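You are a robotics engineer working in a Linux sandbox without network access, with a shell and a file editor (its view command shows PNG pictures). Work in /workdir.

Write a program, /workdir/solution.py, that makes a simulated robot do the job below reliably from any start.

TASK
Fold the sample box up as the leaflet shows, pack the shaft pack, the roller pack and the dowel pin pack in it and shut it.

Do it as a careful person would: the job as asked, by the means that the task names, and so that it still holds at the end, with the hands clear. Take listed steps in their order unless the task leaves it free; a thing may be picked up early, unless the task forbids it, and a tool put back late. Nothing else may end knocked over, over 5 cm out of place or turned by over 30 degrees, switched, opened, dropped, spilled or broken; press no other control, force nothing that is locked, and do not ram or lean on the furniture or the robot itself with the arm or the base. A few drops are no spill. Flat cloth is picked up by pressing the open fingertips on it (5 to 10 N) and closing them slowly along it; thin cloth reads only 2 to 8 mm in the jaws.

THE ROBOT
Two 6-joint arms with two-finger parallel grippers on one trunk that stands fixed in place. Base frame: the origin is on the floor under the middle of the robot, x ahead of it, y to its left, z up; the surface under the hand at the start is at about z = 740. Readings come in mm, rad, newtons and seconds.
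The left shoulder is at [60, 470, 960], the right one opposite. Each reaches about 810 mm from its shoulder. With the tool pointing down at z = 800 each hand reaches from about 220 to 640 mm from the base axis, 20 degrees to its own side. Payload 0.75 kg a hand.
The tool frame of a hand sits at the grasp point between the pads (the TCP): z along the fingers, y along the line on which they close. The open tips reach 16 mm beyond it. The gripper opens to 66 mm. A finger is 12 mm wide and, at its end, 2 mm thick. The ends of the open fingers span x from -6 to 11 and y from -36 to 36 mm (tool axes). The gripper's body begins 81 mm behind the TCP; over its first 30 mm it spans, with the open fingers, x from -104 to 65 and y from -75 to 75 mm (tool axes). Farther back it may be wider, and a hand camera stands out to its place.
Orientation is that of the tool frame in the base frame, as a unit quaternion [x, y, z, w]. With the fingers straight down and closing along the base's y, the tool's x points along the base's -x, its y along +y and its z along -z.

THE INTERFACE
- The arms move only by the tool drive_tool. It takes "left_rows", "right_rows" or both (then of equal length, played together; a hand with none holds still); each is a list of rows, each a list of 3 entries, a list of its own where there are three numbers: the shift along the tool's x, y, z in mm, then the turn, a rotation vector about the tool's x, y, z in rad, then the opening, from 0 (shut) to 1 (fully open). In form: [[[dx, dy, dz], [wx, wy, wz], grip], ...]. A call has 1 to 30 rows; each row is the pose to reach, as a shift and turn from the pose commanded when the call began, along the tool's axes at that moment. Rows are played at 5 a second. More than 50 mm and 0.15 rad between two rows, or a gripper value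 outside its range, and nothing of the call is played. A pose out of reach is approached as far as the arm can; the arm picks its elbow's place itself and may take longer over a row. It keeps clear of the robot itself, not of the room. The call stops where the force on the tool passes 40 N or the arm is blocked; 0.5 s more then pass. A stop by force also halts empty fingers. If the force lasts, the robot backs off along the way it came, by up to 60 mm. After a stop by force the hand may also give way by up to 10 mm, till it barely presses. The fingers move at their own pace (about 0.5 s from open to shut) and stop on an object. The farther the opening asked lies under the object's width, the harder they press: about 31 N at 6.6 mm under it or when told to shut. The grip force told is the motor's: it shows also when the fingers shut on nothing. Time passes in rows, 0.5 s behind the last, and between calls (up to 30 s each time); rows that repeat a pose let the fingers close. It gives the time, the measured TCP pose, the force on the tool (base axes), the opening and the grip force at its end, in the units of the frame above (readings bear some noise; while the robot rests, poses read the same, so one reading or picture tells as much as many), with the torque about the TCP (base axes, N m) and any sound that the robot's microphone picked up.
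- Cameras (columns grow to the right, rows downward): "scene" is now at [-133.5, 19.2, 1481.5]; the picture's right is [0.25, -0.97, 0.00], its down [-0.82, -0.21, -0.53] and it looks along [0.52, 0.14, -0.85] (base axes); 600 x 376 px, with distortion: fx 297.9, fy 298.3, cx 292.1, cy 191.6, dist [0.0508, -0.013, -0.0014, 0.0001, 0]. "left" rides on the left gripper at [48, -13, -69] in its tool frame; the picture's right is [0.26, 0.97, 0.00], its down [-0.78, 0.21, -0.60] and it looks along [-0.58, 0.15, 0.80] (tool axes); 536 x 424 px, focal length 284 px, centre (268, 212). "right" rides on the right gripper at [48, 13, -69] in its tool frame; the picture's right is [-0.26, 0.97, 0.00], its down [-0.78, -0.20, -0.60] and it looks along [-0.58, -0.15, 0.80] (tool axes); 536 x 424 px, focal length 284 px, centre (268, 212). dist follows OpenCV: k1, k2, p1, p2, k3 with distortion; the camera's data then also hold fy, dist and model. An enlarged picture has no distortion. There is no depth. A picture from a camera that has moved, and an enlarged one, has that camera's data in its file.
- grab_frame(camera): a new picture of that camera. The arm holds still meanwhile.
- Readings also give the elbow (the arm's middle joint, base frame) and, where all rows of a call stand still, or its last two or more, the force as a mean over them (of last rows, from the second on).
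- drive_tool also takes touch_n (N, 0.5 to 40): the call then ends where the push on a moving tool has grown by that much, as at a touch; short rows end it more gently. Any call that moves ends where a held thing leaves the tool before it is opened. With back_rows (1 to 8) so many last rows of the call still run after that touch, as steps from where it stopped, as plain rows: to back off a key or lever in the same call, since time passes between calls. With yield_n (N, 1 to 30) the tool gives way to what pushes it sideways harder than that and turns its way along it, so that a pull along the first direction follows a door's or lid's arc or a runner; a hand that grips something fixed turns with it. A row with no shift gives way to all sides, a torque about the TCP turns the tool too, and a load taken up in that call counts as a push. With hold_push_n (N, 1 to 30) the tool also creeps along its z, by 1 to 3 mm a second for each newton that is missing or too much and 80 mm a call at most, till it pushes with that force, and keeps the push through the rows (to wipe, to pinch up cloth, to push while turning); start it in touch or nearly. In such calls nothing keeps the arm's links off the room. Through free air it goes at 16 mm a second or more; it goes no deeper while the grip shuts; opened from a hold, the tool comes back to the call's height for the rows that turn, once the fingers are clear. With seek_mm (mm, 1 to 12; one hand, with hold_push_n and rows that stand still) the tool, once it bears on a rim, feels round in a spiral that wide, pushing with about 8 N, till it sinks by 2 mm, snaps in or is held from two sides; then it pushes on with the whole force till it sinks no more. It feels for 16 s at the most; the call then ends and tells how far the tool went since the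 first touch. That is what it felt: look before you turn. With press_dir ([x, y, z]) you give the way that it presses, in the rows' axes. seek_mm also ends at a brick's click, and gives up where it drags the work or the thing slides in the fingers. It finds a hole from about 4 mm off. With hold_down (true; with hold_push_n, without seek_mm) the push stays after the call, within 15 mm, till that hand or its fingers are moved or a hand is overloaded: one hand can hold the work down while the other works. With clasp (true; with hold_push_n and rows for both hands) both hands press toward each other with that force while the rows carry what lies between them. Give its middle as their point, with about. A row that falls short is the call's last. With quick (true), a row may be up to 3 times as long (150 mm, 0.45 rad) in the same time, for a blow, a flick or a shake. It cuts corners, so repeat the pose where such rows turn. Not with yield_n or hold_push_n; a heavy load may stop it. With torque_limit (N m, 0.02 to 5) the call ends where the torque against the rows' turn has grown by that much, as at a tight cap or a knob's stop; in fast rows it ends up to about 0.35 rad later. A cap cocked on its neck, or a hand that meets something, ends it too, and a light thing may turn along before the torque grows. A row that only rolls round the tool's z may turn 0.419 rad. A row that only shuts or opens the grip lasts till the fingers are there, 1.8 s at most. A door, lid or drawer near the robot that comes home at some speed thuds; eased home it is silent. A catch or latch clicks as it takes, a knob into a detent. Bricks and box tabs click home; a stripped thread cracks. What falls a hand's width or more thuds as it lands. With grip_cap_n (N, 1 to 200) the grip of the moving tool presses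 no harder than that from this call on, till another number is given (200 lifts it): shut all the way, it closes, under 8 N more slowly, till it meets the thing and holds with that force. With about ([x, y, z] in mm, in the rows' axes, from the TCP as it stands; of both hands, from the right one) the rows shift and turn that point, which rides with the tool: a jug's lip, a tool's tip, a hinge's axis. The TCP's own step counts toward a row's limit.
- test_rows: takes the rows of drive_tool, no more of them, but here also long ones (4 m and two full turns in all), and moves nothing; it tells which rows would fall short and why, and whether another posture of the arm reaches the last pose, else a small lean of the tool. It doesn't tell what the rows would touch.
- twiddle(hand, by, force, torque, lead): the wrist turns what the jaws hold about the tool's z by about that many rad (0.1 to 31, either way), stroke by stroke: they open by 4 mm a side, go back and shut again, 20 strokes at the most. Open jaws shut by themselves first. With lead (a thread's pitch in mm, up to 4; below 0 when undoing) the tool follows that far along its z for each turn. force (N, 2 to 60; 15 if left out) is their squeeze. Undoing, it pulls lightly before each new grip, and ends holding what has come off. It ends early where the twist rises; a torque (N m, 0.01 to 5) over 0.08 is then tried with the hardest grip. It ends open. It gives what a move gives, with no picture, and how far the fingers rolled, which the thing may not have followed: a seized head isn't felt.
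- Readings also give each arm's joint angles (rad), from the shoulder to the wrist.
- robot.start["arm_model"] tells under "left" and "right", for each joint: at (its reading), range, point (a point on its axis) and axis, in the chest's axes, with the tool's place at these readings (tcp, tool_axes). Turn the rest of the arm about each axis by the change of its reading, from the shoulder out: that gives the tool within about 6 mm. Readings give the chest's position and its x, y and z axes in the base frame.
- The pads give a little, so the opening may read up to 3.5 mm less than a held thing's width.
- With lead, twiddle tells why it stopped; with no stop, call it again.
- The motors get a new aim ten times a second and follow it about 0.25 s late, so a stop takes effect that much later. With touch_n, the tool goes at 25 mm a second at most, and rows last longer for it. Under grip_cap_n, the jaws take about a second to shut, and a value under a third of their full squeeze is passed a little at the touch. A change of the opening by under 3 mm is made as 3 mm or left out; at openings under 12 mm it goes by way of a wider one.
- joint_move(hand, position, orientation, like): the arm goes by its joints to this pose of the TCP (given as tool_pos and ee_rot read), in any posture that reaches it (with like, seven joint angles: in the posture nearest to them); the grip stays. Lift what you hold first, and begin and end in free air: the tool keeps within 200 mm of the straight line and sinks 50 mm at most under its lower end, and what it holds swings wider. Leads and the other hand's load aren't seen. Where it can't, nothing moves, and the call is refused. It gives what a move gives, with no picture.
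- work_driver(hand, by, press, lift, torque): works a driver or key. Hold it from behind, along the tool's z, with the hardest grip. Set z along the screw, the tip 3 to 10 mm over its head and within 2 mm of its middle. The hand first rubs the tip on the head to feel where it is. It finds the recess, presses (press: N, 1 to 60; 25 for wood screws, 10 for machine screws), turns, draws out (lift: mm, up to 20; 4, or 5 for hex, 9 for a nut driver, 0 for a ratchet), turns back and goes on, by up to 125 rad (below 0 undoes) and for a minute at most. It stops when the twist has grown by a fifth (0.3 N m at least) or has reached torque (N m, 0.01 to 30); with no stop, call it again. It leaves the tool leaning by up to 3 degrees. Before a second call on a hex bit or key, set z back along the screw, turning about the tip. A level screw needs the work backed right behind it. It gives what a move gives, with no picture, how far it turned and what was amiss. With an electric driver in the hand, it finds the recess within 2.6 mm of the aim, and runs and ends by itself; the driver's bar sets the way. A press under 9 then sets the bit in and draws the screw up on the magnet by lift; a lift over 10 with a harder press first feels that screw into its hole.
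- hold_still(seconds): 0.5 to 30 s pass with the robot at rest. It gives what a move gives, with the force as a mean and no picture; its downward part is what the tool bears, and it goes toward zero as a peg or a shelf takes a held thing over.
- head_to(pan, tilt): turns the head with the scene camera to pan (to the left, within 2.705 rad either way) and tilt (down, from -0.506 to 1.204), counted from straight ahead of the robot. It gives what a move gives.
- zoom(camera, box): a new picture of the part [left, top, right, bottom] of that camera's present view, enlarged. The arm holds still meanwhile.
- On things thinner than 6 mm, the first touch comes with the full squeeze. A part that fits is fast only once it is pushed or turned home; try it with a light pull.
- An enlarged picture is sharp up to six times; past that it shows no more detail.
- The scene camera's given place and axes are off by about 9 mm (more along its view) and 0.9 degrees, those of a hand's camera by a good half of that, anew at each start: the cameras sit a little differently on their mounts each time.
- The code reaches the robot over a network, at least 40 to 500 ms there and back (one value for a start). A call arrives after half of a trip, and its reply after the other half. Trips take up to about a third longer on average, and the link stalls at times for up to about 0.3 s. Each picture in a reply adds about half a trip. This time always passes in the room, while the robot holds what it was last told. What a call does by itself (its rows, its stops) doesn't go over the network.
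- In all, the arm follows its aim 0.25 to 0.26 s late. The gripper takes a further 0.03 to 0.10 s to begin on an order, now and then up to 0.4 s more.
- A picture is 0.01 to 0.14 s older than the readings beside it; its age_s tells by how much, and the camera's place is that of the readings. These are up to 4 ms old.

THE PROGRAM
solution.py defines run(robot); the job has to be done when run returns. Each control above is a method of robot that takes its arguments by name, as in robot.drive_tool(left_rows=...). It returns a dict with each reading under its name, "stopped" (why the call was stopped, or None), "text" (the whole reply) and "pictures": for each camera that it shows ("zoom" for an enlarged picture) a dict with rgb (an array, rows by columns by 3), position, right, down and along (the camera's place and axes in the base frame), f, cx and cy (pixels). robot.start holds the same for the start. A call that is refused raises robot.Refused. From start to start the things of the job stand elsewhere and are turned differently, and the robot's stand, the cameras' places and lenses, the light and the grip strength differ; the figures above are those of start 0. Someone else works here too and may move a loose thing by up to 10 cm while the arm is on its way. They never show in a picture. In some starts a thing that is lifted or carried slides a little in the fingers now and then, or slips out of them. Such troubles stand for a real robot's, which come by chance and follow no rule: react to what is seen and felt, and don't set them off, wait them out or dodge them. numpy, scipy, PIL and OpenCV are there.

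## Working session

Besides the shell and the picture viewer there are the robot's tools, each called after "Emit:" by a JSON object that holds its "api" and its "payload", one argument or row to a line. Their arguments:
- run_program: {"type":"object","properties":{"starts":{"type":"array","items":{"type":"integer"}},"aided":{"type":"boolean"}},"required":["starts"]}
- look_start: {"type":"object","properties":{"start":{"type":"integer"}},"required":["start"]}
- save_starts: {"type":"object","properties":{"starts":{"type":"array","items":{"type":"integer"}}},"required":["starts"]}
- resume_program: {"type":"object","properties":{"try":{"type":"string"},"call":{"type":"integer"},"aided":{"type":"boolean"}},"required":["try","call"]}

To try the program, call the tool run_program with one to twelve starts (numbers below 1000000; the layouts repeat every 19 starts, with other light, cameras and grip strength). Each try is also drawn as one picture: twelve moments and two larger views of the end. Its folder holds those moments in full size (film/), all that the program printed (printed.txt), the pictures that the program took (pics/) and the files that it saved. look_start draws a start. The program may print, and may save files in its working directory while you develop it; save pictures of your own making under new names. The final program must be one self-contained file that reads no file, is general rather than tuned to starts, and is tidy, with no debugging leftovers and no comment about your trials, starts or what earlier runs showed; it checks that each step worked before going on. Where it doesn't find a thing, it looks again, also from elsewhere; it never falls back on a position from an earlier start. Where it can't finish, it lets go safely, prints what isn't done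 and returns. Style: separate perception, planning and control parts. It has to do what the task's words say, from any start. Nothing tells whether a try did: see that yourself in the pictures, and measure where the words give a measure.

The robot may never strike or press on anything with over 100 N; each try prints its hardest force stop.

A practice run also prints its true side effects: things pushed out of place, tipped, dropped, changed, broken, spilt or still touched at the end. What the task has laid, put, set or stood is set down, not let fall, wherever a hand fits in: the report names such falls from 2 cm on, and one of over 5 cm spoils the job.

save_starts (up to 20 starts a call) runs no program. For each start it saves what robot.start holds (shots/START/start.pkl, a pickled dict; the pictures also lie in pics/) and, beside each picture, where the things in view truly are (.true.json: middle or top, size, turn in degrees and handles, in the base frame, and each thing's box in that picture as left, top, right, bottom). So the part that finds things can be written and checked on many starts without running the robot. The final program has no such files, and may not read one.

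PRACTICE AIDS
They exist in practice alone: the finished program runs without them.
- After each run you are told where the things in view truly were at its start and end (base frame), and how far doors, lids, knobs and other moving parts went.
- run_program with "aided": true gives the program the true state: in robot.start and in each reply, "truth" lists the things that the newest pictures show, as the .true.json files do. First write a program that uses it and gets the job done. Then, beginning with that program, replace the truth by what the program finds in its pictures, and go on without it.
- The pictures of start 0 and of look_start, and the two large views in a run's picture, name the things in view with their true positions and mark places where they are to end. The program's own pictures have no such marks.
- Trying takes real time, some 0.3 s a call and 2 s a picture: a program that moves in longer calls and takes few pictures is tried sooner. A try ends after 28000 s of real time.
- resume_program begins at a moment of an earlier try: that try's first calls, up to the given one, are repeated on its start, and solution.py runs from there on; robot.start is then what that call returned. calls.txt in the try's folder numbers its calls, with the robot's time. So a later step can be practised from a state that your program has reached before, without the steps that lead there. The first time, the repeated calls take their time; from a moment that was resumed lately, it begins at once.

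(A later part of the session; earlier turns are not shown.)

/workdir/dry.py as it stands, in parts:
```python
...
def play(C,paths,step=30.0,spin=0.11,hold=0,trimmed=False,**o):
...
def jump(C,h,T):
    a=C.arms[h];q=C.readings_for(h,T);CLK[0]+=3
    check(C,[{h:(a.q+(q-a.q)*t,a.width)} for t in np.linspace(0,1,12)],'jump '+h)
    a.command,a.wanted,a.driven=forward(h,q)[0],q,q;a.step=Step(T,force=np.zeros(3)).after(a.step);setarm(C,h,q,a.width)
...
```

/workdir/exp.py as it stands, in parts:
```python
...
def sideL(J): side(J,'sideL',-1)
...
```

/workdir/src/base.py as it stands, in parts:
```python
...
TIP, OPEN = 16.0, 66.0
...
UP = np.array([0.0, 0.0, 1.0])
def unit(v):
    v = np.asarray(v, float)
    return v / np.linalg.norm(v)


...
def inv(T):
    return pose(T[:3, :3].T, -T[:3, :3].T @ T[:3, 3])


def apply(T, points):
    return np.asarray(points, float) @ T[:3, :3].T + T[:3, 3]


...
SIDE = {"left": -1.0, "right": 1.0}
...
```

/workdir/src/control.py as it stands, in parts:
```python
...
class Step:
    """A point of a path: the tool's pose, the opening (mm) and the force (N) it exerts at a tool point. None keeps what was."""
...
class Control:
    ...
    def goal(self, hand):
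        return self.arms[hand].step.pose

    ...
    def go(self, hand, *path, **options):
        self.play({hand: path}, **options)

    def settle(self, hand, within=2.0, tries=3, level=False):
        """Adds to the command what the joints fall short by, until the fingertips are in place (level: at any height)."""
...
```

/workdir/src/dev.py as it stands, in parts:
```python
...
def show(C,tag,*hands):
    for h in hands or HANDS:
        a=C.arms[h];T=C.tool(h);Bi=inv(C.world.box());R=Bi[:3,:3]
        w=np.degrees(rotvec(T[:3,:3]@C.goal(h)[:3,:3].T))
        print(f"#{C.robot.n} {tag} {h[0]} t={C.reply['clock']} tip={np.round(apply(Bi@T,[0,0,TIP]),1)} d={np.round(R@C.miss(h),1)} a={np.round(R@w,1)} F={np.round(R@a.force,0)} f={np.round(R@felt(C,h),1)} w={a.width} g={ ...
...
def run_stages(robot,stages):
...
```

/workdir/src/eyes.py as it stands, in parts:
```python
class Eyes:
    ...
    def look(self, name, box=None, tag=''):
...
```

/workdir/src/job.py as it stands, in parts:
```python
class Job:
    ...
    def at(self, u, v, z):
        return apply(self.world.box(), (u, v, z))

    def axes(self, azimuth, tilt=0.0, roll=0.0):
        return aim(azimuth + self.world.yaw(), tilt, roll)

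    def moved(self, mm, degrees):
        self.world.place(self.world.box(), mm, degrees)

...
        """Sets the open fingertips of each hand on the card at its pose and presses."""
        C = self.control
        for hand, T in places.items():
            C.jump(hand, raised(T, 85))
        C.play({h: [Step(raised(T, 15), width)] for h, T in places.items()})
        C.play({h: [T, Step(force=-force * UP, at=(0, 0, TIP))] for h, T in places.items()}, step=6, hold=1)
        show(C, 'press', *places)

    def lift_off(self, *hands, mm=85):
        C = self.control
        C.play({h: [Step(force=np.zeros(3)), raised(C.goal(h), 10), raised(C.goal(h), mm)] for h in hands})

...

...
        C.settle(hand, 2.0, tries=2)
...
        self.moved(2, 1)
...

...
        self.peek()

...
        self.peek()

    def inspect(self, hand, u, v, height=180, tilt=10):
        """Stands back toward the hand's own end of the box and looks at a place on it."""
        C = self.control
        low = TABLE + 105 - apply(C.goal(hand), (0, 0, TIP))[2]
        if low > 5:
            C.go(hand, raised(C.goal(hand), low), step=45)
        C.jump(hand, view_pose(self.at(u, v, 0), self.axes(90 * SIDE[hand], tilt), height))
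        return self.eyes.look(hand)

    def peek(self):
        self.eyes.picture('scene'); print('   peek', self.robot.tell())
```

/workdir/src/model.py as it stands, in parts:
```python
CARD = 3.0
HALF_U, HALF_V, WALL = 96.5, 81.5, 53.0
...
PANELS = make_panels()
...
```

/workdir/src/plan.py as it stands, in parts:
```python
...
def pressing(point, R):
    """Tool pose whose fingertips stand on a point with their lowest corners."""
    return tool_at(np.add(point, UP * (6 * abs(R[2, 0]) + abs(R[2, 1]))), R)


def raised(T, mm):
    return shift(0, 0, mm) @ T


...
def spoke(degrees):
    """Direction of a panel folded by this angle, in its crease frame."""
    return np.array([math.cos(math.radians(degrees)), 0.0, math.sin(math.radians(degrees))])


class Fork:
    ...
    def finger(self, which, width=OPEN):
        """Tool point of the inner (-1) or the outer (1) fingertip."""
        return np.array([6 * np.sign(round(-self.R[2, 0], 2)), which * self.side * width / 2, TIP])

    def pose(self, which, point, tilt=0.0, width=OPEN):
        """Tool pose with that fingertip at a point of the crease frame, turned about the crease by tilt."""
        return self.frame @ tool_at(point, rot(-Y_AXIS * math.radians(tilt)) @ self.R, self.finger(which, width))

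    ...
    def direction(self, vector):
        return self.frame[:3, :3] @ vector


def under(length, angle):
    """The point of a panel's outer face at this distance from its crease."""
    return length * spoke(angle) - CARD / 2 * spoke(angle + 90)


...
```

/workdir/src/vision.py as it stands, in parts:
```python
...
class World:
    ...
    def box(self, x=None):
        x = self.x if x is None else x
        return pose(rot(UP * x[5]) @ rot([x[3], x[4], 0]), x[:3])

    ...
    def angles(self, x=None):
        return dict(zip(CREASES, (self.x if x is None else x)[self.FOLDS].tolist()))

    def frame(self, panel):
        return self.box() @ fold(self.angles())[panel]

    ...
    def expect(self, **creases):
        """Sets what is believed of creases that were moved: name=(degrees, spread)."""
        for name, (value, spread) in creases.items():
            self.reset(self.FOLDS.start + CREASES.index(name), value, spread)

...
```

Emit:
{"api": "resume_program", "payload": {
  "try": "runs/027_start10",
  "call": 38,
  "aided": true
}}

```text
start 10: the program ran to its end; ended at 165 s after 77 calls; force stops 0; side effects: samples is still touched; picture: runs/029_start10/film.png
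truly, at the start (base frame, mm): sample box middle [347.0, 102.0, 741.0], turned -10.0 degrees; shaft pack middle [576.0, -216.0, 752.0], turned 97.0 degrees; sample box inside top [348.0, 104.0, 743.0], turned -10.0 degrees; roller pack middle [481.0, -209.0, 754.0], turned 160.0 degrees; dowel pin pack middle [258.0, -245.0, 750.0], turned -124.0 degrees; sample box back wall middle [366.0, 209.0, 741.0], turned to -0.0 degrees (shut 90.0, open 0.0); sample box left side middle [226.0, 124.0, 741.0], turned to 0.0 degrees (shut 90.0, open 0.0); sample box front wall middle [328.0, -4.0, 741.0], turned to -0.0 degrees (shut 90.0, open 0.0); sample box right side middle [469.0, 81.0, 741.0], turned to 0.0 degrees (shut 90.0, open 0.0); sample box left back ear middle [245.0, 229.0, 741.0], turned to 0.0 degrees (shut 90.0, open 0.0); sample box wall top middle [323.0, -34.0, 741.0], turned to -0.0 degrees (shut 90.0, open 0.0); sample box left front ear middle [207.0, 18.0, 741.0], turned to -0.0 degrees (shut 90.0, open 0.0); sample box right back ear middle [487.0, 187.0, 741.0], turned to 0.0 degrees (shut 90.0, open 0.0); sample box inner wall middle [318.0, -63.0, 741.0], turned to -0.0 degrees (shut 90.0, open 0.0); sample box right front ear middle [450.0, -25.0, 741.0], turned to -0.0 degrees (shut 90.0, open 0.0); sample box lid middle [384.0, 310.0, 741.0], turned to 0.0 degrees (shut 90.0, open 0.0)
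truly, at the end (base frame, mm): sample box middle [398.0, 53.0, 741.0], turned -2.0 degrees; shaft pack middle [576.0, -216.0, 752.0], turned 97.0 degrees; sample box inside top [398.0, 54.0, 743.0], turned -2.0 degrees; roller pack middle [481.0, -209.0, 754.0], turned 160.0 degrees; dowel pin pack middle [258.0, -245.0, 750.0], turned -124.0 degrees; sample box front wall middle [393.0, -56.0, 742.0], turned to 0.0 degrees (shut 90.0, open 0.0); sample box wall top middle [392.0, -85.0, 742.0], turned to 0.1 degrees (shut 90.0, open 0.0); sample box inner wall middle [391.0, -114.0, 746.0], turned to 8.8 degrees (shut 90.0, open 0.0); sample box left back ear middle [299.0, 164.0, 767.0], turned to -0.4 degrees (shut 90.0, open 0.0); sample box left front ear middle [290.0, -50.0, 767.0], turned to -0.4 degrees (shut 90.0, open 0.0); sample box right front ear middle [497.0, -59.0, 767.0], turned to -2.4 degrees (shut 90.0, open 0.0); sample box left side middle [294.0, 57.0, 767.0], turned to 74.4 degrees (shut 90.0, open 0.0); sample box right side middle [500.0, 48.0, 767.0], turned to 77.0 degrees (shut 90.0, open 0.0); sample box left lid wing middle [294.0, 272.0, 742.0], turned to 0.0 degrees (shut 90.0, open 0.0); sample box back wall middle [402.0, 161.0, 741.0], turned to -0.0 degrees (shut 90.0, open 0.0); sample box lid middle [407.0, 264.0, 741.0], turned to 0.0 degrees (shut 90.0, open 0.0)
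truly, parts that move: sample box back wall turns from 90 (shut) to 0 (open) degrees: -0 at the start, -0 to -0 on the way, -0 at the end; sample box left side turns from 90 (shut) to 0 (open) degrees: 0 at the start, 0 to 139.6 on the way, 74.4 at the end; sample box front wall turns from 90 (shut) to 0 (open) degrees: -0 at the start, -0.1 to -0 on the way, 0 at the end; sample box right side turns from 90 (shut) to 0 (open) degrees: 0 at the start, 0 to 142.3 on the way, 77 at the end; sample box left back ear turns from 90 (shut) to 0 (open) degrees: 0 at the start, -9.8 to 0 on the way, -0.4 at the end; sample box wall top turns from 90 (shut) to 0 (open) degrees: -0 at the start, -0 to 11.8 on the way, 0.1 at the end; sample box left front ear turns from 90 (shut) to 0 (open) degrees: -0 at the start, -9.9 to -0 on the way, -0.4 at the end; sample box right back ear turns from 90 (shut) to 0 (open) degrees: 0 at the start, -15.5 to 0 on the way, -2.3 at the end
```

```bash
cd /workdir && ls runs | tail -2; cat runs/029_start10/log.txt | cut -c1-200
```

```text
028_start10
029_start10
  lift inner [-9.51 -1.6   1.5 ] 59.7
  lifted 53.4
  #49  right s=0.72 n=145 z=0 [335.9  52.9] -1.2 inner=7 | T [339.0, 56.0, 742.0] -1.0 0 inner=9
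== checkpoint inner call 49 t=67.7
  lift sideR [-11.56   1.13   1.5 ] 65.5
  lifted 58.6
  #62  left s=0.83 n=127 z=3 [334.6  54.5] -0.3 inner=8 sideR=16 | T [336.0, 58.0, 742.0] 0.0 0 inner=9 sideR=17
#65 press r t=94.0 tip=[ -0.7 -60.4   8.4] d=[-0.7 -0.4  1.6] a=[-0. -0. -0.] F=[-2. -0. 23.] f=[  0.6   0.9 -18.6] w=66.1 g=0.0
  #66  left s=0.82 n=109 z=0 [334.7  54.7] -0.4 inner=8 sideR=16 | T [336.0, 58.0, 741.0] 0.0 0 inner=9 sideR=17
#71 push start l t=100.5 tip=[116.7  50.7   5. ] d=[-3.1  1.4 -1.3] a=[0.3 0.2 0.1] F=[ 1.  0. 12.] f=[ 2.8 -2.3 -2.3] w=66.1 g=0.0
#74 pushed l t=108.0 tip=[32.3 51.6 29.7] d=[ 0.2  2.3 -0.1] a=[ 0.3 -0.1 -0.3] F=[-1.  5. 12.] f=[-1.4 -1.4 -6.4] w=66.1 g=0.0
   peek [336.0, 58.0, 741.0] 0.0 0 earBR=-16 sideR=142 earFR=-16 inner=9
  #78  left s=0.69 n=79 z=3 [335.2  57.1] -0.9 inner=8 sideR=75 | T [336.0, 58.0, 741.0] 0.0 0 inner=9 earBR=-2 earFR=-2 sideR=77
== checkpoint sideR call 78 t=111.7
#81 press l t=116.3 tip=[ -1.6 191.5   2.6] d=[-1.6  1.5 -0.4] a=[0.2 0.  0.1] F=[ 2. -1. 11.] f=[-0.5  0.4 -2. ] w=65.5 g=0.2
#82 dragged l t=119.6 tip=[ 76.9 179.1   3.2] d=[-0.2  5.   0.2] a=[0.5 0.1 0.7] F=[-7.  5.  9.] f=[ 2.  -1.6 -5.2] w=65.5 g=0.1
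#82 dragged r t=119.6 tip=[ 78.9 -75.5   7.9] d=[-2.1  2.9  1.1] a=[ 0.   1.1 -0.9] F=[-7. -3.  9.] f=[ 1.9  0.1 -6. ] w=66.1 g=0.0
#86 drag end l t=123.8 tip=[ 77.9 178.1   3. ] d=[-0.5  1.1  0. ] a=[0.5 0.2 0.5] F=[ 4. -3.  9.] f=[ 2.8 -1.8 -9.6] w=65.8 g=0.1
#86 drag end r t=123.8 tip=[ 79.4 -76.2   7.9] d=[0.  0.3 1.1] a=[ 0.3  1.3 -1.2] F=[ 2. -1. 10.] f=[ 0.6  0.9 -8. ] w=66.1 g=0.1
  #89  right s=0.71 n=137 z=8 [395.   45.4] -2.5 inner=8 sideR=75 | T [397.0, 52.0, 742.0] -2.0 0 inner=9 earBR=-2 earFR=-2
  #91  left s=0.78 n=162 z=12 [395.7  47. ] -2.6 inner=8 sideR=75 | T [397.0, 52.0, 742.0] -2.0 0 earBR=-2 inner=9 earFR=-2 sideR=77
== checkpoint drag2 call 91 t=128.6
  lift sideL [-8.61 -1.26  1.5 ] 62.3
  lifted 56.8
  #103  left s=0.76 n=152 z=1 [395.2  48.5] -2.6 inner=8 sideR=75 sideL=16 | T [397.0, 53.0, 742.0] -2.0 0 inner=9 sideL=17 earFR=-2 earBR=-2
#106 press r t=152.8 tip=[ -1.3 -60.1   8.2] d=[-1.3 -0.1  1.3] a=[ 0.1 -0.1  0.1] F=[-0. -0. 25.] f=[  0.   -0.1 -18.3] w=66.1 g=0.1
  #107  left s=0.76 n=122 z=0 [395.3  48.6] -2.6 inner=8 sideR=75 sideL=16 | T [397.0, 53.0, 741.0] -2.0 0 inner=9 earFR=-2 sideR=77 sideL=17
#109 push start l t=155.9 tip=[-121.    49.5    6.6] d=[-1.1  0.2  0.3] a=[ 0.1 -0.1 -0.4] F=[ 1. -1.  3.] f=[ 1.  -1.1 -1.6] w=66.1 g=0.0
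#111 pushed l t=161.1 tip=[-33.1  49.2  30.8] d=[-1.  -0.1  1. ] a=[-0.   0.1  0. ] F=[-9.  8. 11.] f=[ 3.4 -2.6 -5.8] w=66.1 g=0.1
   peek [398.0, 53.0, 741.0] -2.0 0 sideL=140 earBL=-10 earFL=-10 inner=9 earFR=-2 sideR=77 earBR=-2
  #115  left s=0.73 n=112 z=2 [395.2  49.3] -2.5 inner=8 sideR=75 sideL=72 | T [398.0, 53.0, 741.0] -2.0 0 inner=9 earFR=-2 sideL=74 sideR=77
== checkpoint sideL call 115 t=164.9
```

```bash
cd /workdir
cat >> src/plan.py <<'EOF'


EAR_SWEEP = ((20, 36, 16), (2, 37, 16), (-14, 30, 24), (-27, 16, 40), (-35, 0, 52), (-39, -14, 52), (-37, -25, 48))


def ear_path(fork, way, side_angle):
    """The inner finger sweeps the ear round its hinge while the outer one moves to the side wall's far face."""
    hinge = 51 * spoke(side_angle) + (0, way * 78.5, -18)
    points = [hinge + (x, way * y, 0) for x, y, _ in EAR_SWEEP]
    pushes = [np.zeros(3)] + [0.8 * unit(b - a) for a, b in zip(points, points[1:])]
    return [Step(fork.pose(-1, p, 0, w), w, fork.direction(f), fork.finger(-1, w)) for p, f, (_, _, w) in zip(points, pushes, EAR_SWEEP)]


def on_inner_wall(front, roll, distance):
    """A point on the inner wall's outer face, in the front crease's frame; roll is the wall top's two creases together."""
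    return WALL * spoke(front) + 7 * spoke(front + roll / 2) + under(distance, front + roll)


def curl_path(fork, tilt=-35):
    """The lower finger wedges under the inner wall's edge and curls both walls up."""
    points = [np.array([118.0, 0, 0.5]), np.array([96.0, 0, 1.0])]
    points += [on_inner_wall(a, b, 36) for a, b in ((4, 30), (15, 42), (30, 50), (45, 58), (60, 66), (72, 76), (80, 88))]
    pushes = [np.zeros(3)] + [unit(b - a) for a, b in zip(points, points[1:])]
    return [Step(fork.pose(1, p, tilt), OPEN, fork.direction(f), fork.finger(1)) for p, f in zip(points, pushes)]


ROLL = ((25, 46, 26, -35), (45, 48, 26, -35), (65, 54, 26, -35), (80, 65, 27, -35), (86, 80, 30, -35), (89, 95, 33, -33),
        (90, 120, 36, -25), (90, 140, 38, -16), (90, 160, 38, -7), (90, 170, 38, -3))


def roll_path(fork):
    """The inner finger rolls the inner wall over and down, and the outer one closes in behind the front wall."""
    path = []
    for front, roll, distance, tilt in ROLL:
        point = on_inner_wall(front, roll, distance)
        width = 60.0 if roll < 70 else (CARD / 2 - (point @ spoke(front - 90))) / (spoke(tilt) @ spoke(front - 90))
        push = 1.2 * spoke(front + roll + 90) * (front > 30) * (1, 1, 1) if roll < 100 else -1.5 * UP
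        path.append(Step(fork.pose(-1, point, tilt, width), width, fork.direction(push), fork.finger(-1, width)))
    return path
EOF
python3 - <<'EOF'
s=open('/workdir/src/job.py').read()
s=s.replace("    def press(self, force, **places):","    def press(self, force, width=OPEN, **places):").replace("C.play({h: [Step(raised(T, 15), OPEN)]","C.play({h: [Step(raised(T, 15), width)]")
s=s.replace("    def inspect(self,",'''    def fold_ear(self, hand, ear, width=15):
        """Sweeps an ear round, then pinches it against its side wall so that it stays folded."""
        C, side = self.control, PANELS[ear].parent
        fork = self.fork(side, 0, self.axes(90 * SIDE[hand], 20))
        way = np.sign(fork.frame[:3, 1] @ self.world.box()[:3, 1]) * (1 if "B" in ear else -1)
        path = ear_path(fork, way, self.world.angles()[side])
        C.jump(hand, raised(path[0].pose, 75))
        C.go(hand, Step(raised(path[0].pose, 30), path[0].width), path[0], step=20)
        C.go(hand, *path[1:], step=8)
        C.settle(hand, 2.0, tries=2)
        show(C, 'swept', hand); self.peek()
        wall = 45 * spoke(self.world.angles()[side])[0] + 1.5
        anchor = np.append(wall, apply(inv(fork.frame) @ path[-1].pose, (0, 0, TIP))[1:])
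        C.go(hand, *[Step(fork.pose(1, anchor, 0, w), w, np.zeros(3)) for w in np.linspace(44, width, 5)], hold=2)
        show(C, 'pinched', hand); self.peek()
        C.go(hand, *[Step(s.pose, s.width) for s in path[:-4:-1]], raised(path[-3].pose, 65), step=15)
        self.moved(2, 1)
        self.world.expect(**{ear: (88, 8), side: (self.world.angles()[side], 3)})

    def curl_front(self, hand):
        C, fork = self.control, self.fork("front", 0, self.axes(0))
        path = curl_path(fork)
        C.jump(hand, raised(path[0].pose, 80))
        C.go(hand, Step(raised(path[0].pose, 15), OPEN), path[0], step=20)
        C.settle(hand, 1.0)
        show(C, 'curl start', hand)
        for part in (path[1:3], path[3:6], path[6:]):
            C.go(hand, *part, step=8); show(C, 'curl', hand); self.peek()
        C.go(hand, Step(raised(path[-2].pose, 8), force=np.zeros(3)), raised(path[-4].pose, 25), raised(path[-5].pose, 75), step=15)
        self.peek()

    def roll_front(self, hand):
        C, fork = self.control, self.fork("front", 0, self.axes(0))
        path = roll_path(fork)
        C.go(hand, Step(raised(path[0].pose, 70), path[0].width), path[0])
        for part in (path[1:4], path[4:6], path[6:8], path[8:]):
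            C.go(hand, *part, step=8, spin=0.06); show(C, 'roll', hand); self.peek()
        C.go(hand, *[Step(fork.pose(1, (0.5, 0, 16), 0, w), w, np.zeros(3)) for w in (14, 10, 6)], hold=2)
        show(C, 'squeezed', hand); self.peek()
        C.go(hand, Step(width=40), raised(C.goal(hand), 2), raised(C.goal(hand), 90))
        self.peek()

    def inspect(self,''')
open('/workdir/src/job.py','w').write(s)
s=open('/workdir/exp.py').read()
i=s.index('def run(')
s=s[:i]+'''def earsB(J):
    for e,s in (('earBL',-1),('earBR',1)):
        J.fold_ear('left',e);J.inspect('left',60*s,40)
def holdL(J):
    J.lift_off('right');J.inspect('right',0,-120)
    J.press(18,2,left=pressing(J.at(0,52,CARD),J.axes(-90,38)));J.moved(2,0.5);J.eyes.look('right')
def earsF(J):
    for e,s in (('earFL',-1),('earFR',1)):
        J.fold_ear('right',e);J.inspect('right',60*s,-90)
def curl(J): J.curl_front('right')
def roll(J): J.roll_front('right')
def run(robot): run_stages(robot,[calib,drag,inner,sideR,drag2,sideL,earsB,holdL,earsF,curl,roll])
'''
open('/workdir/exp.py','w').write(s)
EOF
./mk exp.py && ./dr | sed -n '/checkpoint sideL/,$p'
```

```text
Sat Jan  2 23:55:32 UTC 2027
== checkpoint sideL call 0 t=0.0
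fold_ear:938 go left {'xmax': 10}
== checkpoint earsB call 0 t=0.0
== checkpoint holdL call 0 t=0.0
fold_ear:938 go right {'margin': 12, 'xmax': 10}
fold_ear:939 go right {'margin': 8, 'fing-earFR': -1}
fold_ear:944 go right {'margin': 0, 'fing-sideR': 0}
fold_ear:944 DRIVEN right 0 body 248
fold_ear:946 go right {'margin': 8}
== checkpoint earsF call 0 t=0.0
== checkpoint curl call 0 t=0.0
== checkpoint roll call 0 t=0.0
sim s 302
```

```bash
cd /workdir && sed -i 's/self.axes(90 \* SIDE\[hand\], 20))/self.axes(90 * SIDE[hand], 26))/' src/job.py && ./mk exp.py && ./dr | sed -n '/checkpoint sideL/,$p' && ./mk exp.py 29 sideL
```

```text
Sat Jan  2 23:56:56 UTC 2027
== checkpoint sideL call 0 t=0.0
fold_ear:938 go left {'xmax': 6}
== checkpoint earsB call 0 t=0.0
== checkpoint holdL call 0 t=0.0
fold_ear:938 go right {'xmax': 6}
fold_ear:944 go right {'margin': 12, 'fing-sideR': 0}
== checkpoint earsF call 0 t=0.0
== checkpoint curl call 0 t=0.0
== checkpoint roll call 0 t=0.0
sim s 302
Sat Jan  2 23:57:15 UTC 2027
resume runs/029_start10 call 115
```

Emit:
{"api": "resume_program", "payload": {
  "try": "runs/029_start10",
  "call": 115,
  "aided": true
}}

```text
start 10: the program ran to its end; ended at 215 s after 34 calls; force stops 1, the hardest at 43 N; side effects: samples is still touched; samples left front ear is still touched; picture: runs/030_start10/film.png
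truly, at the start (base frame, mm): sample box middle [347.0, 102.0, 741.0], turned -10.0 degrees; shaft pack middle [576.0, -216.0, 752.0], turned 97.0 degrees; sample box inside top [348.0, 104.0, 743.0], turned -10.0 degrees; roller pack middle [481.0, -209.0, 754.0], turned 160.0 degrees; dowel pin pack middle [258.0, -245.0, 750.0], turned -124.0 degrees; sample box back wall middle [366.0, 209.0, 741.0], turned to -0.0 degrees (shut 90.0, open 0.0); sample box left side middle [226.0, 124.0, 741.0], turned to 0.0 degrees (shut 90.0, open 0.0); sample box front wall middle [328.0, -4.0, 741.0], turned to -0.0 degrees (shut 90.0, open 0.0); sample box right side middle [469.0, 81.0, 741.0], turned to 0.0 degrees (shut 90.0, open 0.0); sample box left back ear middle [245.0, 229.0, 741.0], turned to 0.0 degrees (shut 90.0, open 0.0); sample box wall top middle [323.0, -34.0, 741.0], turned to -0.0 degrees (shut 90.0, open 0.0); sample box left front ear middle [207.0, 18.0, 741.0], turned to -0.0 degrees (shut 90.0, open 0.0); sample box right back ear middle [487.0, 187.0, 741.0], turned to 0.0 degrees (shut 90.0, open 0.0); sample box inner wall middle [318.0, -63.0, 741.0], turned to -0.0 degrees (shut 90.0, open 0.0); sample box right front ear middle [450.0, -25.0, 741.0], turned to -0.0 degrees (shut 90.0, open 0.0); sample box lid middle [384.0, 310.0, 741.0], turned to 0.0 degrees (shut 90.0, open 0.0)
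truly, at the end (base frame, mm): sample box middle [419.0, 74.0, 743.0], turned -4.0 degrees; shaft pack middle [576.0, -216.0, 752.0], turned 97.0 degrees; sample box inside top [419.0, 75.0, 744.0], turned -4.0 degrees; roller pack middle [481.0, -209.0, 754.0], turned 160.0 degrees; dowel pin pack middle [258.0, -245.0, 750.0], turned -124.0 degrees; sample box left front ear middle [331.0, -26.0, 768.0], turned to 21.4 degrees (shut 90.0, open 0.0); sample box back wall middle [426.0, 182.0, 741.0], turned to 0.9 degrees (shut 90.0, open 0.0); sample box left back ear middle [337.0, 188.0, 767.0], turned to 2.5 degrees (shut 90.0, open 0.0); sample box left side middle [328.0, 80.0, 769.0], turned to 103.1 degrees (shut 90.0, open 0.0); sample box right back ear middle [527.0, 174.0, 767.0], turned to 2.2 degrees (shut 90.0, open 0.0); sample box front wall middle [411.0, -34.0, 743.0], turned to -3.7 degrees (shut 90.0, open 0.0); sample box right side middle [521.0, 67.0, 769.0], turned to 77.2 degrees (shut 90.0, open 0.0); sample box wall top middle [409.0, -64.0, 741.0], turned to 2.7 degrees (shut 90.0, open 0.0); sample box inner wall middle [407.0, -93.0, 745.0], turned to 8.8 degrees (shut 90.0, open 0.0); sample box lid middle [434.0, 284.0, 742.0], turned to -0.0 degrees (shut 90.0, open 0.0); sample box left lid wing middle [322.0, 296.0, 742.0], turned to 0.2 degrees (shut 90.0, open 0.0)
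truly, parts that move: sample box back wall turns from 90 (shut) to 0 (open) degrees: -0 at the start, -0 to 0.9 on the way, 0.9 at the end; sample box left side turns from 90 (shut) to 0 (open) degrees: 0 at the start, 0 to 139.6 on the way, 103.1 at the end; sample box front wall turns from 90 (shut) to 0 (open) degrees: -0 at the start, -3.8 to 0.9 on the way, -3.7 at the end; sample box right side turns from 90 (shut) to 0 (open) degrees: 0 at the start, 0 to 142.3 on the way, 77.2 at the end; sample box left back ear turns from 90 (shut) to 0 (open) degrees: 0 at the start, -9.8 to 3.1 on the way, 2.5 at the end; sample box wall top turns from 90 (shut) to 0 (open) degrees: -0 at the start, -0 to 11.8 on the way, 2.7 at the end; sample box left front ear turns from 90 (shut) to 0 (open) degrees: -0 at the start, -9.9 to 21.6 on the way, 21.4 at the end; sample box right back ear turns from 90 (shut) to 0 (open) degrees: 0 at the start, -15.5 to 2.2 on the way, 2.2 at the end
```

```bash
cd /workdir && cat runs/030_start10/log.txt | cut -c1-230
```

```text
#120 swept l t=173.9 tip=[-101.5   46.7   34.3] d=[-2.3 -1.4 -0.3] a=[ 0.1  0.2 -0.2] F=[-7.  5.  4.] f=[ 3.9 -2.9 -2.1] w=46.7 g=0.2
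   peek [398.0, 52.0, 742.0] -2.0 0 front=1 earBL=1 sideL=126 earFL=-1 inner=9 earFR=-2 sideR=77
#122 pinched l t=176.3 tip=[-105.4   43.2   36.8] d=[-1.   0.5 -0.5] a=[ 0.  -0.  -0.3] F=[ 5. -5. -4.] f=[-0.   0.3  0.2] w=14.5 g=0.2
   peek [398.0, 52.0, 741.0] -2.0 0 front=1 sideL=102 earBL=2 inner=9 earFL=-1 earFR=-2 sideR=77
  #127  left s=0.55 n=89 z=2 [396.2  49.3] -2.9 inner=8 sideR=75 sideL=72 earBL=88~8 | T [399.0, 52.0, 741.0] -3.0 0 front=1 inner=9 earFL=-1 earFR=-2 earBL=3 sideL=74 sideR=77
#132 swept l t=190.7 tip=[95.9 45.6 36. ] d=[-1.1 -2.5  0.7] a=[ 0.1 -0.  -0.1] F=[-4.  4.  2.] f=[-3.3  0.7  1.2] w=47.0 g=0.0
   peek [399.0, 52.0, 741.0] -3.0 0 front=1 sideR=134 earFR=-2 inner=9 earFL=-1 sideL=74
#134 pinched l t=193.0 tip=[103.8  44.1  39. ] d=[1.4 1.4 1.1] a=[-0.  -0.1  0.1] F=[-9.  6.  3.] f=[-1.2  0.7  1.2] w=14.5 g=0.1
   peek [399.0, 52.0, 741.0] -3.0 0 front=1 sideR=105 inner=9 earFR=-2 earFL=-1 sideL=74
  #138  left s=0.49 n=68 z=2 [397.7  48. ] -2.7 inner=8 sideR=76 earBR=88~8 sideL=72 earBL=88~8 | T [398.0, 52.0, 741.0] -3.0 0 front=1 inner=9 earFL=-1 earFR=-2 earBR=2 sideL=74 sideR=77
== checkpoint earsB call 138 t=196.8
  #142  right s=0.59 n=117 z=5 [396.9  48.5] -2.8 inner=8 sideR=76 earBR=80~4 sideL=72 earBL=85~4 | T [399.0, 53.0, 742.0] -2.0 0 earBR=2 inner=9 front=1 earBL=3 sideR=77
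#145 press l t=207.8 tip=[-0.3 52.4  9.1] d=[-0.3  0.4  2.4] a=[-0.   0.   0.3] F=[-2.  2. 24.] f=[ -0.   -0.  -18.2] w=1.7 g=0.0
  #146  right s=0.55 n=101 z=0 [396.3  48.4] -2.8 inner=8 sideR=76 earBR=79~3 sideL=72 earBL=85~3 | T [399.0, 53.0, 741.0] -2.0 0 earBL=3 earBR=2 sideL=74 sideR=77 inner=9 front=1
== checkpoint holdL call 146 t=207.8
   EXTRA 149 ['stopped in row 14 (right hand): the force on the tool passed its limit at 43 N (the readings are from after the stop); the commanded pose is now the measured one']
Traceback (most recent call last):
  File "solution.py", line 1057, in run_stages
    f(J); checkpoint(J,f.__name__)
    ~^^^
  File "solution.py", line 1117, in earsF
    J.fold_ear('right',e);J.inspect('right',60*s,-90)
    ~~~~~~~~~~^^^^^^^^^^^
  File "solution.py", line 939, in fold_ear
    C.go(hand, *path[1:], step=8)
    ~~~~^^^^^^^^^^^^^^^^^^^^^^^^^
  File "solution.py", line 584, in go
    self.play({hand: path}, **options)
    ~~~~~~~~~^^^^^^^^^^^^^^^^^^^^^^^^^
  File "solution.py", line 1019, in g
    fn(self,*a,**k)
    ~~^^^^^^^^^^^^^
  File "solution.py", line 617, in play
    raise Stopped(trouble)
<run_path>.Stopped: stopped in row 14 (right hand): the force on the tool passed its limit at 43 N (the readings are from after the stop); the commanded pose is now the measured one

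#149 fail l t=214.5 tip=[20.6 73.6 10. ] d=[20.  21.5  3.3] a=[ 0.2 -0.6  3.3] F=[-0.  2.  1.] f=[ -0.6  -6.  -20.6] w=1.7 g=0.2
#149 fail r t=214.5 tip=[-94.1 -74.5  33.3] d=[0. 0. 0.] a=[0. 0. 0.] F=[3. 7. 1.] f=[ 0.9  1.4 -6.3] w=47.0 g=0.1
```

```bash
cd /workdir
python3 - <<'EOF'
s=open('/workdir/src/plan.py').read()
i=s.index('EAR_SWEEP = ');j=s.index('def on_inner_wall')
s=s[:i]+'''EAR_TURN = ((20, 46, 66), (2, 47, 66), (-16, 45, 66), (-32, 36, 66), (-43, 22, 66), (-48, 6, 66), (-48, -6, 66))
EAR_SWEEP = ((-8, 56, 30), (-22, 38, 36), (-32, 20, 46), (-38, 2, 52), (-39, -14, 52), (-37, -25, 48))


def ear_path(fork, way, hinge, finger, stations):
    """One fingertip goes round an ear's hinge by stations (outward, beyond the hinge, opening)."""
    points = [hinge + (x, way * (78.5 + y), 0) for x, y, _ in stations]
    pushes = [np.zeros(3)] + [unit(b - a) for a, b in zip(points, points[1:])]
    return [Step(fork.pose(finger, p, 0, w), w, fork.direction(f), fork.finger(finger, w)) for p, f, (_, _, w) in zip(points, pushes, stations)]


'''+s[j:]
open('/workdir/src/plan.py','w').write(s)
s=open('/workdir/src/job.py').read()
i=s.index('        path = ear_path(');j=s.index('        wall = 45')
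s=s[:i]+'''        path = ear_path(fork, way, np.array([2.0, 0, 8]), 1, EAR_TURN)
        C.jump(hand, raised(path[0].pose, 95))
        C.go(hand, Step(raised(path[0].pose, 60), OPEN), path[0], step=25)
        C.go(hand, *path[1:4], step=8); show(C, 'turn', hand); self.peek()
        C.go(hand, *path[4:], step=8); show(C, 'turn', hand); self.peek()
        back = [Step(s.pose, force=np.zeros(3)) for s in path[-2:1:-1]]
        path = ear_path(fork, way, 51 * spoke(self.world.angles()[side]) - 20 * UP, -1, EAR_SWEEP)
        C.go(hand, *back, raised(back[-1].pose, 70), Step(raised(path[0].pose, 45), path[0].width), path[0], step=25); self.peek()
        C.go(hand, *path[1:3], step=8); show(C, 'sweep', hand); self.peek()
        C.go(hand, *path[3:], step=8)
        C.settle(hand, 2.0, tries=2)
        show(C, 'swept', hand); self.peek()
'''+s[j:]
open('/workdir/src/job.py','w').write(s)
EOF
./mk exp.py && ./dr | sed -n '/checkpoint sideL/,$p' && ./mk exp.py 29 sideL
```

```text
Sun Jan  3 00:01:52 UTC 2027
== checkpoint sideL call 0 t=0.0
== checkpoint earsB call 0 t=0.0
== checkpoint holdL call 0 t=0.0
fold_ear:950 go right {'margin': 11, 'fing-sideR': 0}
== checkpoint earsF call 0 t=0.0
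== checkpoint curl call 0 t=0.0
== checkpoint roll call 0 t=0.0
sim s 344
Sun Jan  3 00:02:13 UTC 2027
resume runs/029_start10 call 115
```

Emit:
{"api": "resume_program", "payload": {
  "try": "runs/029_start10",
  "call": 115,
  "aided": true
}}

```text
start 10: the program ran to its end; ended at 308 s after 106 calls; force stops 0; side effects: samples is still touched; picture: runs/031_start10/film.png
truly, at the start (base frame, mm): sample box middle [347.0, 102.0, 741.0], turned -10.0 degrees; shaft pack middle [576.0, -216.0, 752.0], turned 97.0 degrees; sample box inside top [348.0, 104.0, 743.0], turned -10.0 degrees; roller pack middle [481.0, -209.0, 754.0], turned 160.0 degrees; dowel pin pack middle [258.0, -245.0, 750.0], turned -124.0 degrees; sample box back wall middle [366.0, 209.0, 741.0], turned to -0.0 degrees (shut 90.0, open 0.0); sample box left side middle [226.0, 124.0, 741.0], turned to 0.0 degrees (shut 90.0, open 0.0); sample box front wall middle [328.0, -4.0, 741.0], turned to -0.0 degrees (shut 90.0, open 0.0); sample box right side middle [469.0, 81.0, 741.0], turned to 0.0 degrees (shut 90.0, open 0.0); sample box left back ear middle [245.0, 229.0, 741.0], turned to 0.0 degrees (shut 90.0, open 0.0); sample box wall top middle [323.0, -34.0, 741.0], turned to -0.0 degrees (shut 90.0, open 0.0); sample box left front ear middle [207.0, 18.0, 741.0], turned to -0.0 degrees (shut 90.0, open 0.0); sample box right back ear middle [487.0, 187.0, 741.0], turned to 0.0 degrees (shut 90.0, open 0.0); sample box inner wall middle [318.0, -63.0, 741.0], turned to -0.0 degrees (shut 90.0, open 0.0); sample box right front ear middle [450.0, -25.0, 741.0], turned to -0.0 degrees (shut 90.0, open 0.0); sample box lid middle [384.0, 310.0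, 741.0], turned to 0.0 degrees (shut 90.0, open 0.0)
truly, at the end (base frame, mm): sample box middle [398.0, 53.0, 741.0], turned -2.0 degrees; shaft pack middle [576.0, -216.0, 752.0], turned 97.0 degrees; sample box inside top [398.0, 55.0, 743.0], turned -2.0 degrees; roller pack middle [481.0, -209.0, 754.0], turned 160.0 degrees; dowel pin pack middle [258.0, -245.0, 750.0], turned -124.0 degrees; sample box back wall middle [402.0, 161.0, 741.0], turned to 0.0 degrees (shut 90.0, open 0.0); sample box inner wall middle [395.0, -27.0, 808.0], turned to 11.5 degrees (shut 90.0, open 0.0); sample box wall top middle [394.0, -51.0, 791.0], turned to 72.3 degrees (shut 90.0, open 0.0); sample box left back ear middle [316.0, 134.0, 779.0], turned to 91.5 degrees (shut 90.0, open 0.0); sample box right back ear middle [485.0, 129.0, 779.0], turned to 87.9 degrees (shut 90.0, open 0.0); sample box front wall middle [394.0, -41.0, 765.0], turned to 62.4 degrees (shut 90.0, open 0.0); sample box right front ear middle [479.0, -24.0, 779.0], turned to 98.7 degrees (shut 90.0, open 0.0); sample box left side middle [288.0, 57.0, 764.0], turned to 58.5 degrees (shut 90.0, open 0.0); sample box right side middle [507.0, 49.0, 765.0], turned to 61.1 degrees (shut 90.0, open 0.0); sample box lid middle [407.0, 264.0, 741.0], turned to -0.0 degrees (shut 90.0, open 0.0); sample box left lid wing middle [294.0, 272.0, 742.0], turned to 0.0 degrees (shut 90.0, open 0.0)
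truly, parts that move: sample box back wall turns from 90 (shut) to 0 (open) degrees: -0 at the start, -0 to -0 on the way, 0 at the end; sample box left side turns from 90 (shut) to 0 (open) degrees: 0 at the start, 0 to 82.8 on the way, 58.5 at the end; sample box front wall turns from 90 (shut) to 0 (open) degrees: -0 at the start, -0 to 114.8 on the way, 62.4 at the end; sample box right side turns from 90 (shut) to 0 (open) degrees: 0 at the start, 0 to 82.4 on the way, 61.1 at the end; sample box left back ear turns from 90 (shut) to 0 (open) degrees: 0 at the start, -0.4 to 170 on the way, 91.5 at the end; sample box wall top turns from 90 (shut) to 0 (open) degrees: -0 at the start, -0 to 132.8 on the way, 72.3 at the end; sample box left front ear turns from 90 (shut) to 0 (open) degrees: -0 at the start, -0.4 to 170.7 on the way, 99.6 at the end; sample box right back ear turns from 90 (shut) to 0 (open) degrees: 0 at the start, -2.3 to 165.9 on the way, 87.9 at the end
```

```bash
cd /workdir && cat runs/031_start10/log.txt | sed 's/ a=\[[^]]*\]//; s/ F=\[[^]]*\]//; s/inner=9//' | cut -c1-200
```

```text
#118 turn l t=170.7 tip=[-34.8 109.8  12.9] d=[-1.3  0.7  0.8] f=[ 1.6 -1.1 -0.3] w=66.1 g=0.0
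   peek [398.0, 53.0, 741.0] -2.0 0 earBL=46  earFR=-2 sideL=83 sideR=77
#120 turn l t=173.3 tip=[-20.6  66.2  12.3] d=[-3.1 -0.9  0.2] f=[ 0.2 -0.5  1.2] w=66.1 g=0.1
   peek [398.0, 53.0, 741.0] -2.0 0 earBL=108  earFR=-2 sideL=74 sideR=77 earBR=-2
   peek [398.0, 53.0, 741.0] -2.0 0 earBL=54  earFR=-2 sideR=77 sideL=73
#124 sweep l t=178.9 tip=[-104.    93.8   35.1] d=[-0.7  0.7  2.4] f=[ 2.5 -3.5 -6.1] w=46.1 g=0.2
   peek [398.0, 53.0, 741.0] -2.0 0 earBL=69  sideL=73 earFR=-2 sideR=77
#126 swept l t=181.5 tip=[-100.1   47.8   33.5] d=[-0.8 -0.3  0.9] f=[ 1.1 -2.4 -1.7] w=48.1 g=0.4
   peek [398.0, 53.0, 741.0] -2.0 0 earBL=139 sideL=69  earFR=-2 sideR=77
#128 pinched l t=184.4 tip=[-105.2   44.8   33.4] d=[-0.8  2.1 -1.8] f=[-1.9  2.6  5.5] w=13.6 g=0.6
   peek [398.0, 53.0, 741.0] -2.0 0 earBL=170 sideL=72  earFR=-2 sideR=77
  #133  left s=0.63 n=95 z=2 [395.6  49.1] -2.6 inner=8 sideR=75 sideL=69 earBL=92~2 | T [398.0, 53.0, 741.0] -2.0 0  earFR=-2 earBL=92 sideR=77 sideL=72
#136 turn l t=195.5 tip=[ 32.7 108.7  11.4] d=[-0.8 -0.4 -0.7] f=[ 0.1 -1.1  0. ] w=65.8 g=0.5
   peek [398.0, 53.0, 741.0] -2.0 0 earBR=51  earFR=-2 earBL=92 sideR=82 sideL=72
#138 turn l t=198.2 tip=[15.4 66.2 12.2] d=[-2.1 -0.9  0.1] f=[-0.3 -0.3  1.8] w=65.8 g=0.0
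   peek [398.0, 53.0, 741.0] -2.0 0 earBR=106 earBL=92  earFR=-2 sideR=76 sideL=72
   peek [398.0, 53.0, 741.0] -2.0 0 earBR=53  earFR=-2 sideR=75 sideL=72
#142 sweep l t=203.7 tip=[98.5 89.1 33.4] d=[-2.5 -4.   0.1] f=[-0.2 -0.1  0.2] w=45.8 g=0.0
   peek [398.0, 53.0, 741.0] -2.0 0 earBR=78  sideR=75 earFR=-2 sideL=72
#146 swept l t=208.5 tip=[98.8 45.8 33.7] d=[ 1.9 -2.3  0.4] f=[-0.3  0.3  2.1] w=47.8 g=0.4
   peek [398.0, 53.0, 741.0] -2.0 0 earBR=138 sideR=68  earFR=-2 sideL=72 earBL=92
#148 pinched l t=210.8 tip=[102.6  43.8  34.6] d=[ 0.2  1.1 -1.3] f=[ 1.2 -1.1  0.6] w=15.4 g=0.3
   peek [398.0, 53.0, 741.0] -2.0 0 earBR=166 sideR=75  earFR=-2 sideL=72 earBL=92
  #153  left s=0.64 n=90 z=2 [396.4  48.4] -2.6 inner=8 sideR=72 earBR=87~3 sideL=69 earBL=92~2 | T [398.0, 53.0, 741.0] -2.0 0  earFR=-2 earBR=88 sideL=72 sideR=73
== checkpoint earsB call 153 t=215.7
  #157  right s=0.61 n=119 z=3 [395.7  48.4] -2.7 inner=8 sideR=72 earBR=86~2 sideL=69 earBL=92~2 | T [398.0, 53.0, 742.0] -2.0 0 earBR=88  earBL=92 sideR=73
#160 press l t=226.6 tip=[-0.7 52.3  9. ] d=[-0.7  0.3  2.3] f=[ -0.9   1.1 -18.6] w=2.6 g=0.1
  #161  right s=0.59 n=107 z=1 [395.2  48.2] -2.7 inner=8 sideR=72 earBR=85~2 sideL=69 earBL=91 | T [398.0, 53.0, 741.0] -2.0 0 earBL=92 earBR=88 sideL=72 sideR=73 
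== checkpoint holdL call 161 t=226.6
#164 turn r t=232.4 tip=[ -33.5 -109.9   12.4] d=[-0.  -0.8  0.2] f=[ 0.8  0.8 -0.4] w=66.1 g=0.0
   peek [398.0, 53.0, 741.0] -2.0 0 earFL=46  earBL=92 earBR=88 sideL=82 sideR=73 earFR=-2
#166 turn r t=235.0 tip=[-18.6 -67.2  12. ] d=[-1.1 -0.1 -0.1] f=[0.3 1.4 0.4] w=66.1 g=0.1
   peek [398.0, 53.0, 741.0] -2.0 0 earFL=104 earBL=92 earBR=88  sideL=75 sideR=73 earFR=-2
   peek [398.0, 53.0, 741.0] -2.0 0 earFL=52 earBL=92 earBR=88 sideL=72 sideR=73 
#170 sweep r t=240.7 tip=[-105.5  -93.8   33.1] d=[ 0.5 -0.7  1.4] f=[ 1.5  3.1 -1.9] w=46.1 g=0.0
   peek [398.0, 53.0, 741.0] -2.0 0 earFL=67 earBL=92 earBR=88 sideL=72 sideR=73 
#172 swept r t=243.3 tip=[-103.6  -48.8   32.6] d=[-1.6 -0.7  1. ] f=[ 0.4  2.  -1.1] w=48.1 g=0.3
   peek [398.0, 53.0, 741.0] -2.0 0 earFL=139 sideL=69 earBL=92 earBR=88 sideR=73 
#174 pinched r t=246.2 tip=[-106.4  -44.9   33.5] d=[ 0.5 -2.2 -0.8] f=[-0.1  0.2  0.9] w=13.3 g=0.8
   peek [398.0, 53.0, 741.0] -2.0 0 sideL=71 earBL=92 earBR=88 sideR=73 
  #179  right s=0.55 n=115 z=2 [395.1  48.5] -2.6 inner=8 sideR=72 earBR=85~2 sideL=66 earBL=91 earFL=92~2 | T [398.0, 53.0, 741.0] -2.0 0 earBR=88 earBL=92 sideL=69 sideR=73  earFL=91
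#182 turn r t=257.2 tip=[  31.9 -108.8   12. ] d=[-1.6  0.3 -0.2] f=[ 0.5  1.8 -1. ] w=66.1 g=0.1
   peek [398.0, 53.0, 741.0] -2.0 0 earFR=49  earBR=88 earBL=92 earFL=91 sideR=82 sideL=69
#184 turn r t=259.8 tip=[ 16.  -67.3  12.2] d=[-1.5 -0.2  0. ] f=[ 1.   2.2 -1.1] w=66.1 g=0.0
   peek [398.0, 53.0, 741.0] -2.0 0 earFR=103 earBR=88 earBL=92  earFL=91 sideR=76 sideL=69
   peek [398.0, 53.0, 741.0] -2.0 0 earFR=52 earBR=88 earBL=92 sideL=69 sideR=74  earFL=91
#188 sweep r t=265.4 tip=[ 96.8 -89.6  32.5] d=[-6.2  3.5 -0.2] f=[-0.7 -0.7  1.7] w=46.1 g=0.0
   peek [398.0, 53.0, 741.0] -2.0 0 earFR=74 earBR=88 earBL=92 sideR=74 sideL=69  earFL=91
#190 swept r t=268.0 tip=[ 97.3 -47.7  32.3] d=[-1.7  0.4 -0.4] f=[ 2.7  4.1 -2.7] w=48.1 g=0.5
   peek [398.0, 53.0, 741.0] -2.0 0 earFR=135 sideR=73 earBL=92 earBR=88 sideL=69  earFL=91
#192 pinched r t=270.4 tip=[103.7 -44.5  33. ] d=[-0.4 -1.7 -2.4] f=[0.3 0.4 1.5] w=13.3 g=0.9
   peek [398.0, 53.0, 741.0] -2.0 0 earFR=168 sideR=75 earBR=88 earBL=92 sideL=69  earFL=91
  #197  right s=0.61 n=110 z=3 [395.6  48.4] -2.6 inner=8 sideR=72 earBR=84~2 earFR=77 sideL=66 earBL=91 earFL=92~2 | T [398.0, 53.0, 741.0] -2.0 0 earBL=92 earBR=88 sideL=69 sideR=73  earFR=89
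== checkpoint earsF call 197 t=275.5
#200 curl start r t=280.3 tip=[  -0.  -172.8   20.8] d=[-0.  -0.3 -0.1] f=[0.3 0.4 0.5] w=66.1 g=0.2
#201 curl r t=282.4 tip=[  -0.7 -147.1   42.8] d=[-0.7 -2.4 -2.5] f=[-0.1  0.4  3.2] w=66.1 g=0.1
   peek [398.0, 53.0, 741.0] -2.0 0 inner=15 top=5 front=9 earBL=92 earBR=88 earFR=89 sideL=69 sideR=73
#203 curl r t=285.7 tip=[  2.4 -88.8 101.4] d=[ 2.4 -1.6  1.4] f=[ 0.7  2.5 -0.9] w=66.1 g=0.0
   peek [398.0, 53.0, 741.0] -2.0 0 inner=21 top=9 earBL=92 earBR=88 front=55 earFR=89 sideL=69 sideR=73
#205 curl r t=288.7 tip=[  0.9 -25.   93.1] d=[ 0.9 -0.1  5.7] f=[ 1.1  3.  -5.1] w=65.8 g=0.0
   peek [398.0, 53.0, 741.0] -2.0 0 inner=22 top=12 earBL=92 earBR=88 front=102 earFR=142 earFL=131 sideL=67 sideR=71
   peek [398.0, 53.0, 741.0] -2.0 0 earBL=92 earBR=88 inner=11 sideL=66 sideR=70 top=1 front=50 earFR=89
== checkpoint curl call 208 t=291.7
#210 roll r t=296.9 tip=[  0.9 -94.3  58.9] d=[ 0.9 -2.9 -0.7] f=[ 1.9  4.3 -2.1] w=59.7 g=0.1
   peek [398.0, 53.0, 741.0] -2.0 0 top=3 inner=12 front=95 earBL=92 earBR=88 earFR=105 sideL=66 sideR=70
#212 roll r t=298.9 tip=[  3.1 -68.2  47.8] d=[ 3.1 -4.2  2.1] f=[ 5.2  9.6 -8.8] w=47.0 g=0.0
   peek [398.0, 53.0, 741.0] -2.0 0 top=27 front=109 inner=22 earBL=92 earBR=88 earFR=153 earFL=151 sideL=64 sideR=65
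#214 roll r t=301.1 tip=[  3.3 -58.8  37.6] d=[ 3.3  7.4 13.7] f=[-1.5 -2.3 -8.7] w=36.5 g=2.1
   peek [398.0, 53.0, 741.0] -2.0 0 top=80 front=115 inner=20 earBL=92 earBR=88 earFR=165 earFL=165 sideL=56 sideR=56
#216 roll r t=303.0 tip=[  3.5 -60.1  38.9] d=[ 3.5 14.7 21.4] f=[ -3.5  -6.3 -10.3] w=18.8 g=4.0
   peek [398.0, 53.0, 741.0] -2.0 0 top=113 front=107 inner=15 earBL=92 earBR=88 earFR=171 earFL=171 sideL=56 sideR=57
#218 squeezed r t=305.1 tip=[  3.7 -69.1  41. ] d=[ 3.7  9.9 23.5] f=[ -0.3  -0.9 -11.8] w=12.8 g=13.3
   peek [398.0, 53.0, 741.0] -2.0 0 top=133 front=96  earBL=92 earBR=88 earFR=168 earFL=167 sideL=56 sideR=58
   peek [398.0, 53.0, 741.0] -2.0 0 inner=12 top=72 earBL=92 earBR=88 front=62 earFR=99 sideL=58 sideR=61
== checkpoint roll call 221 t=308.1
```

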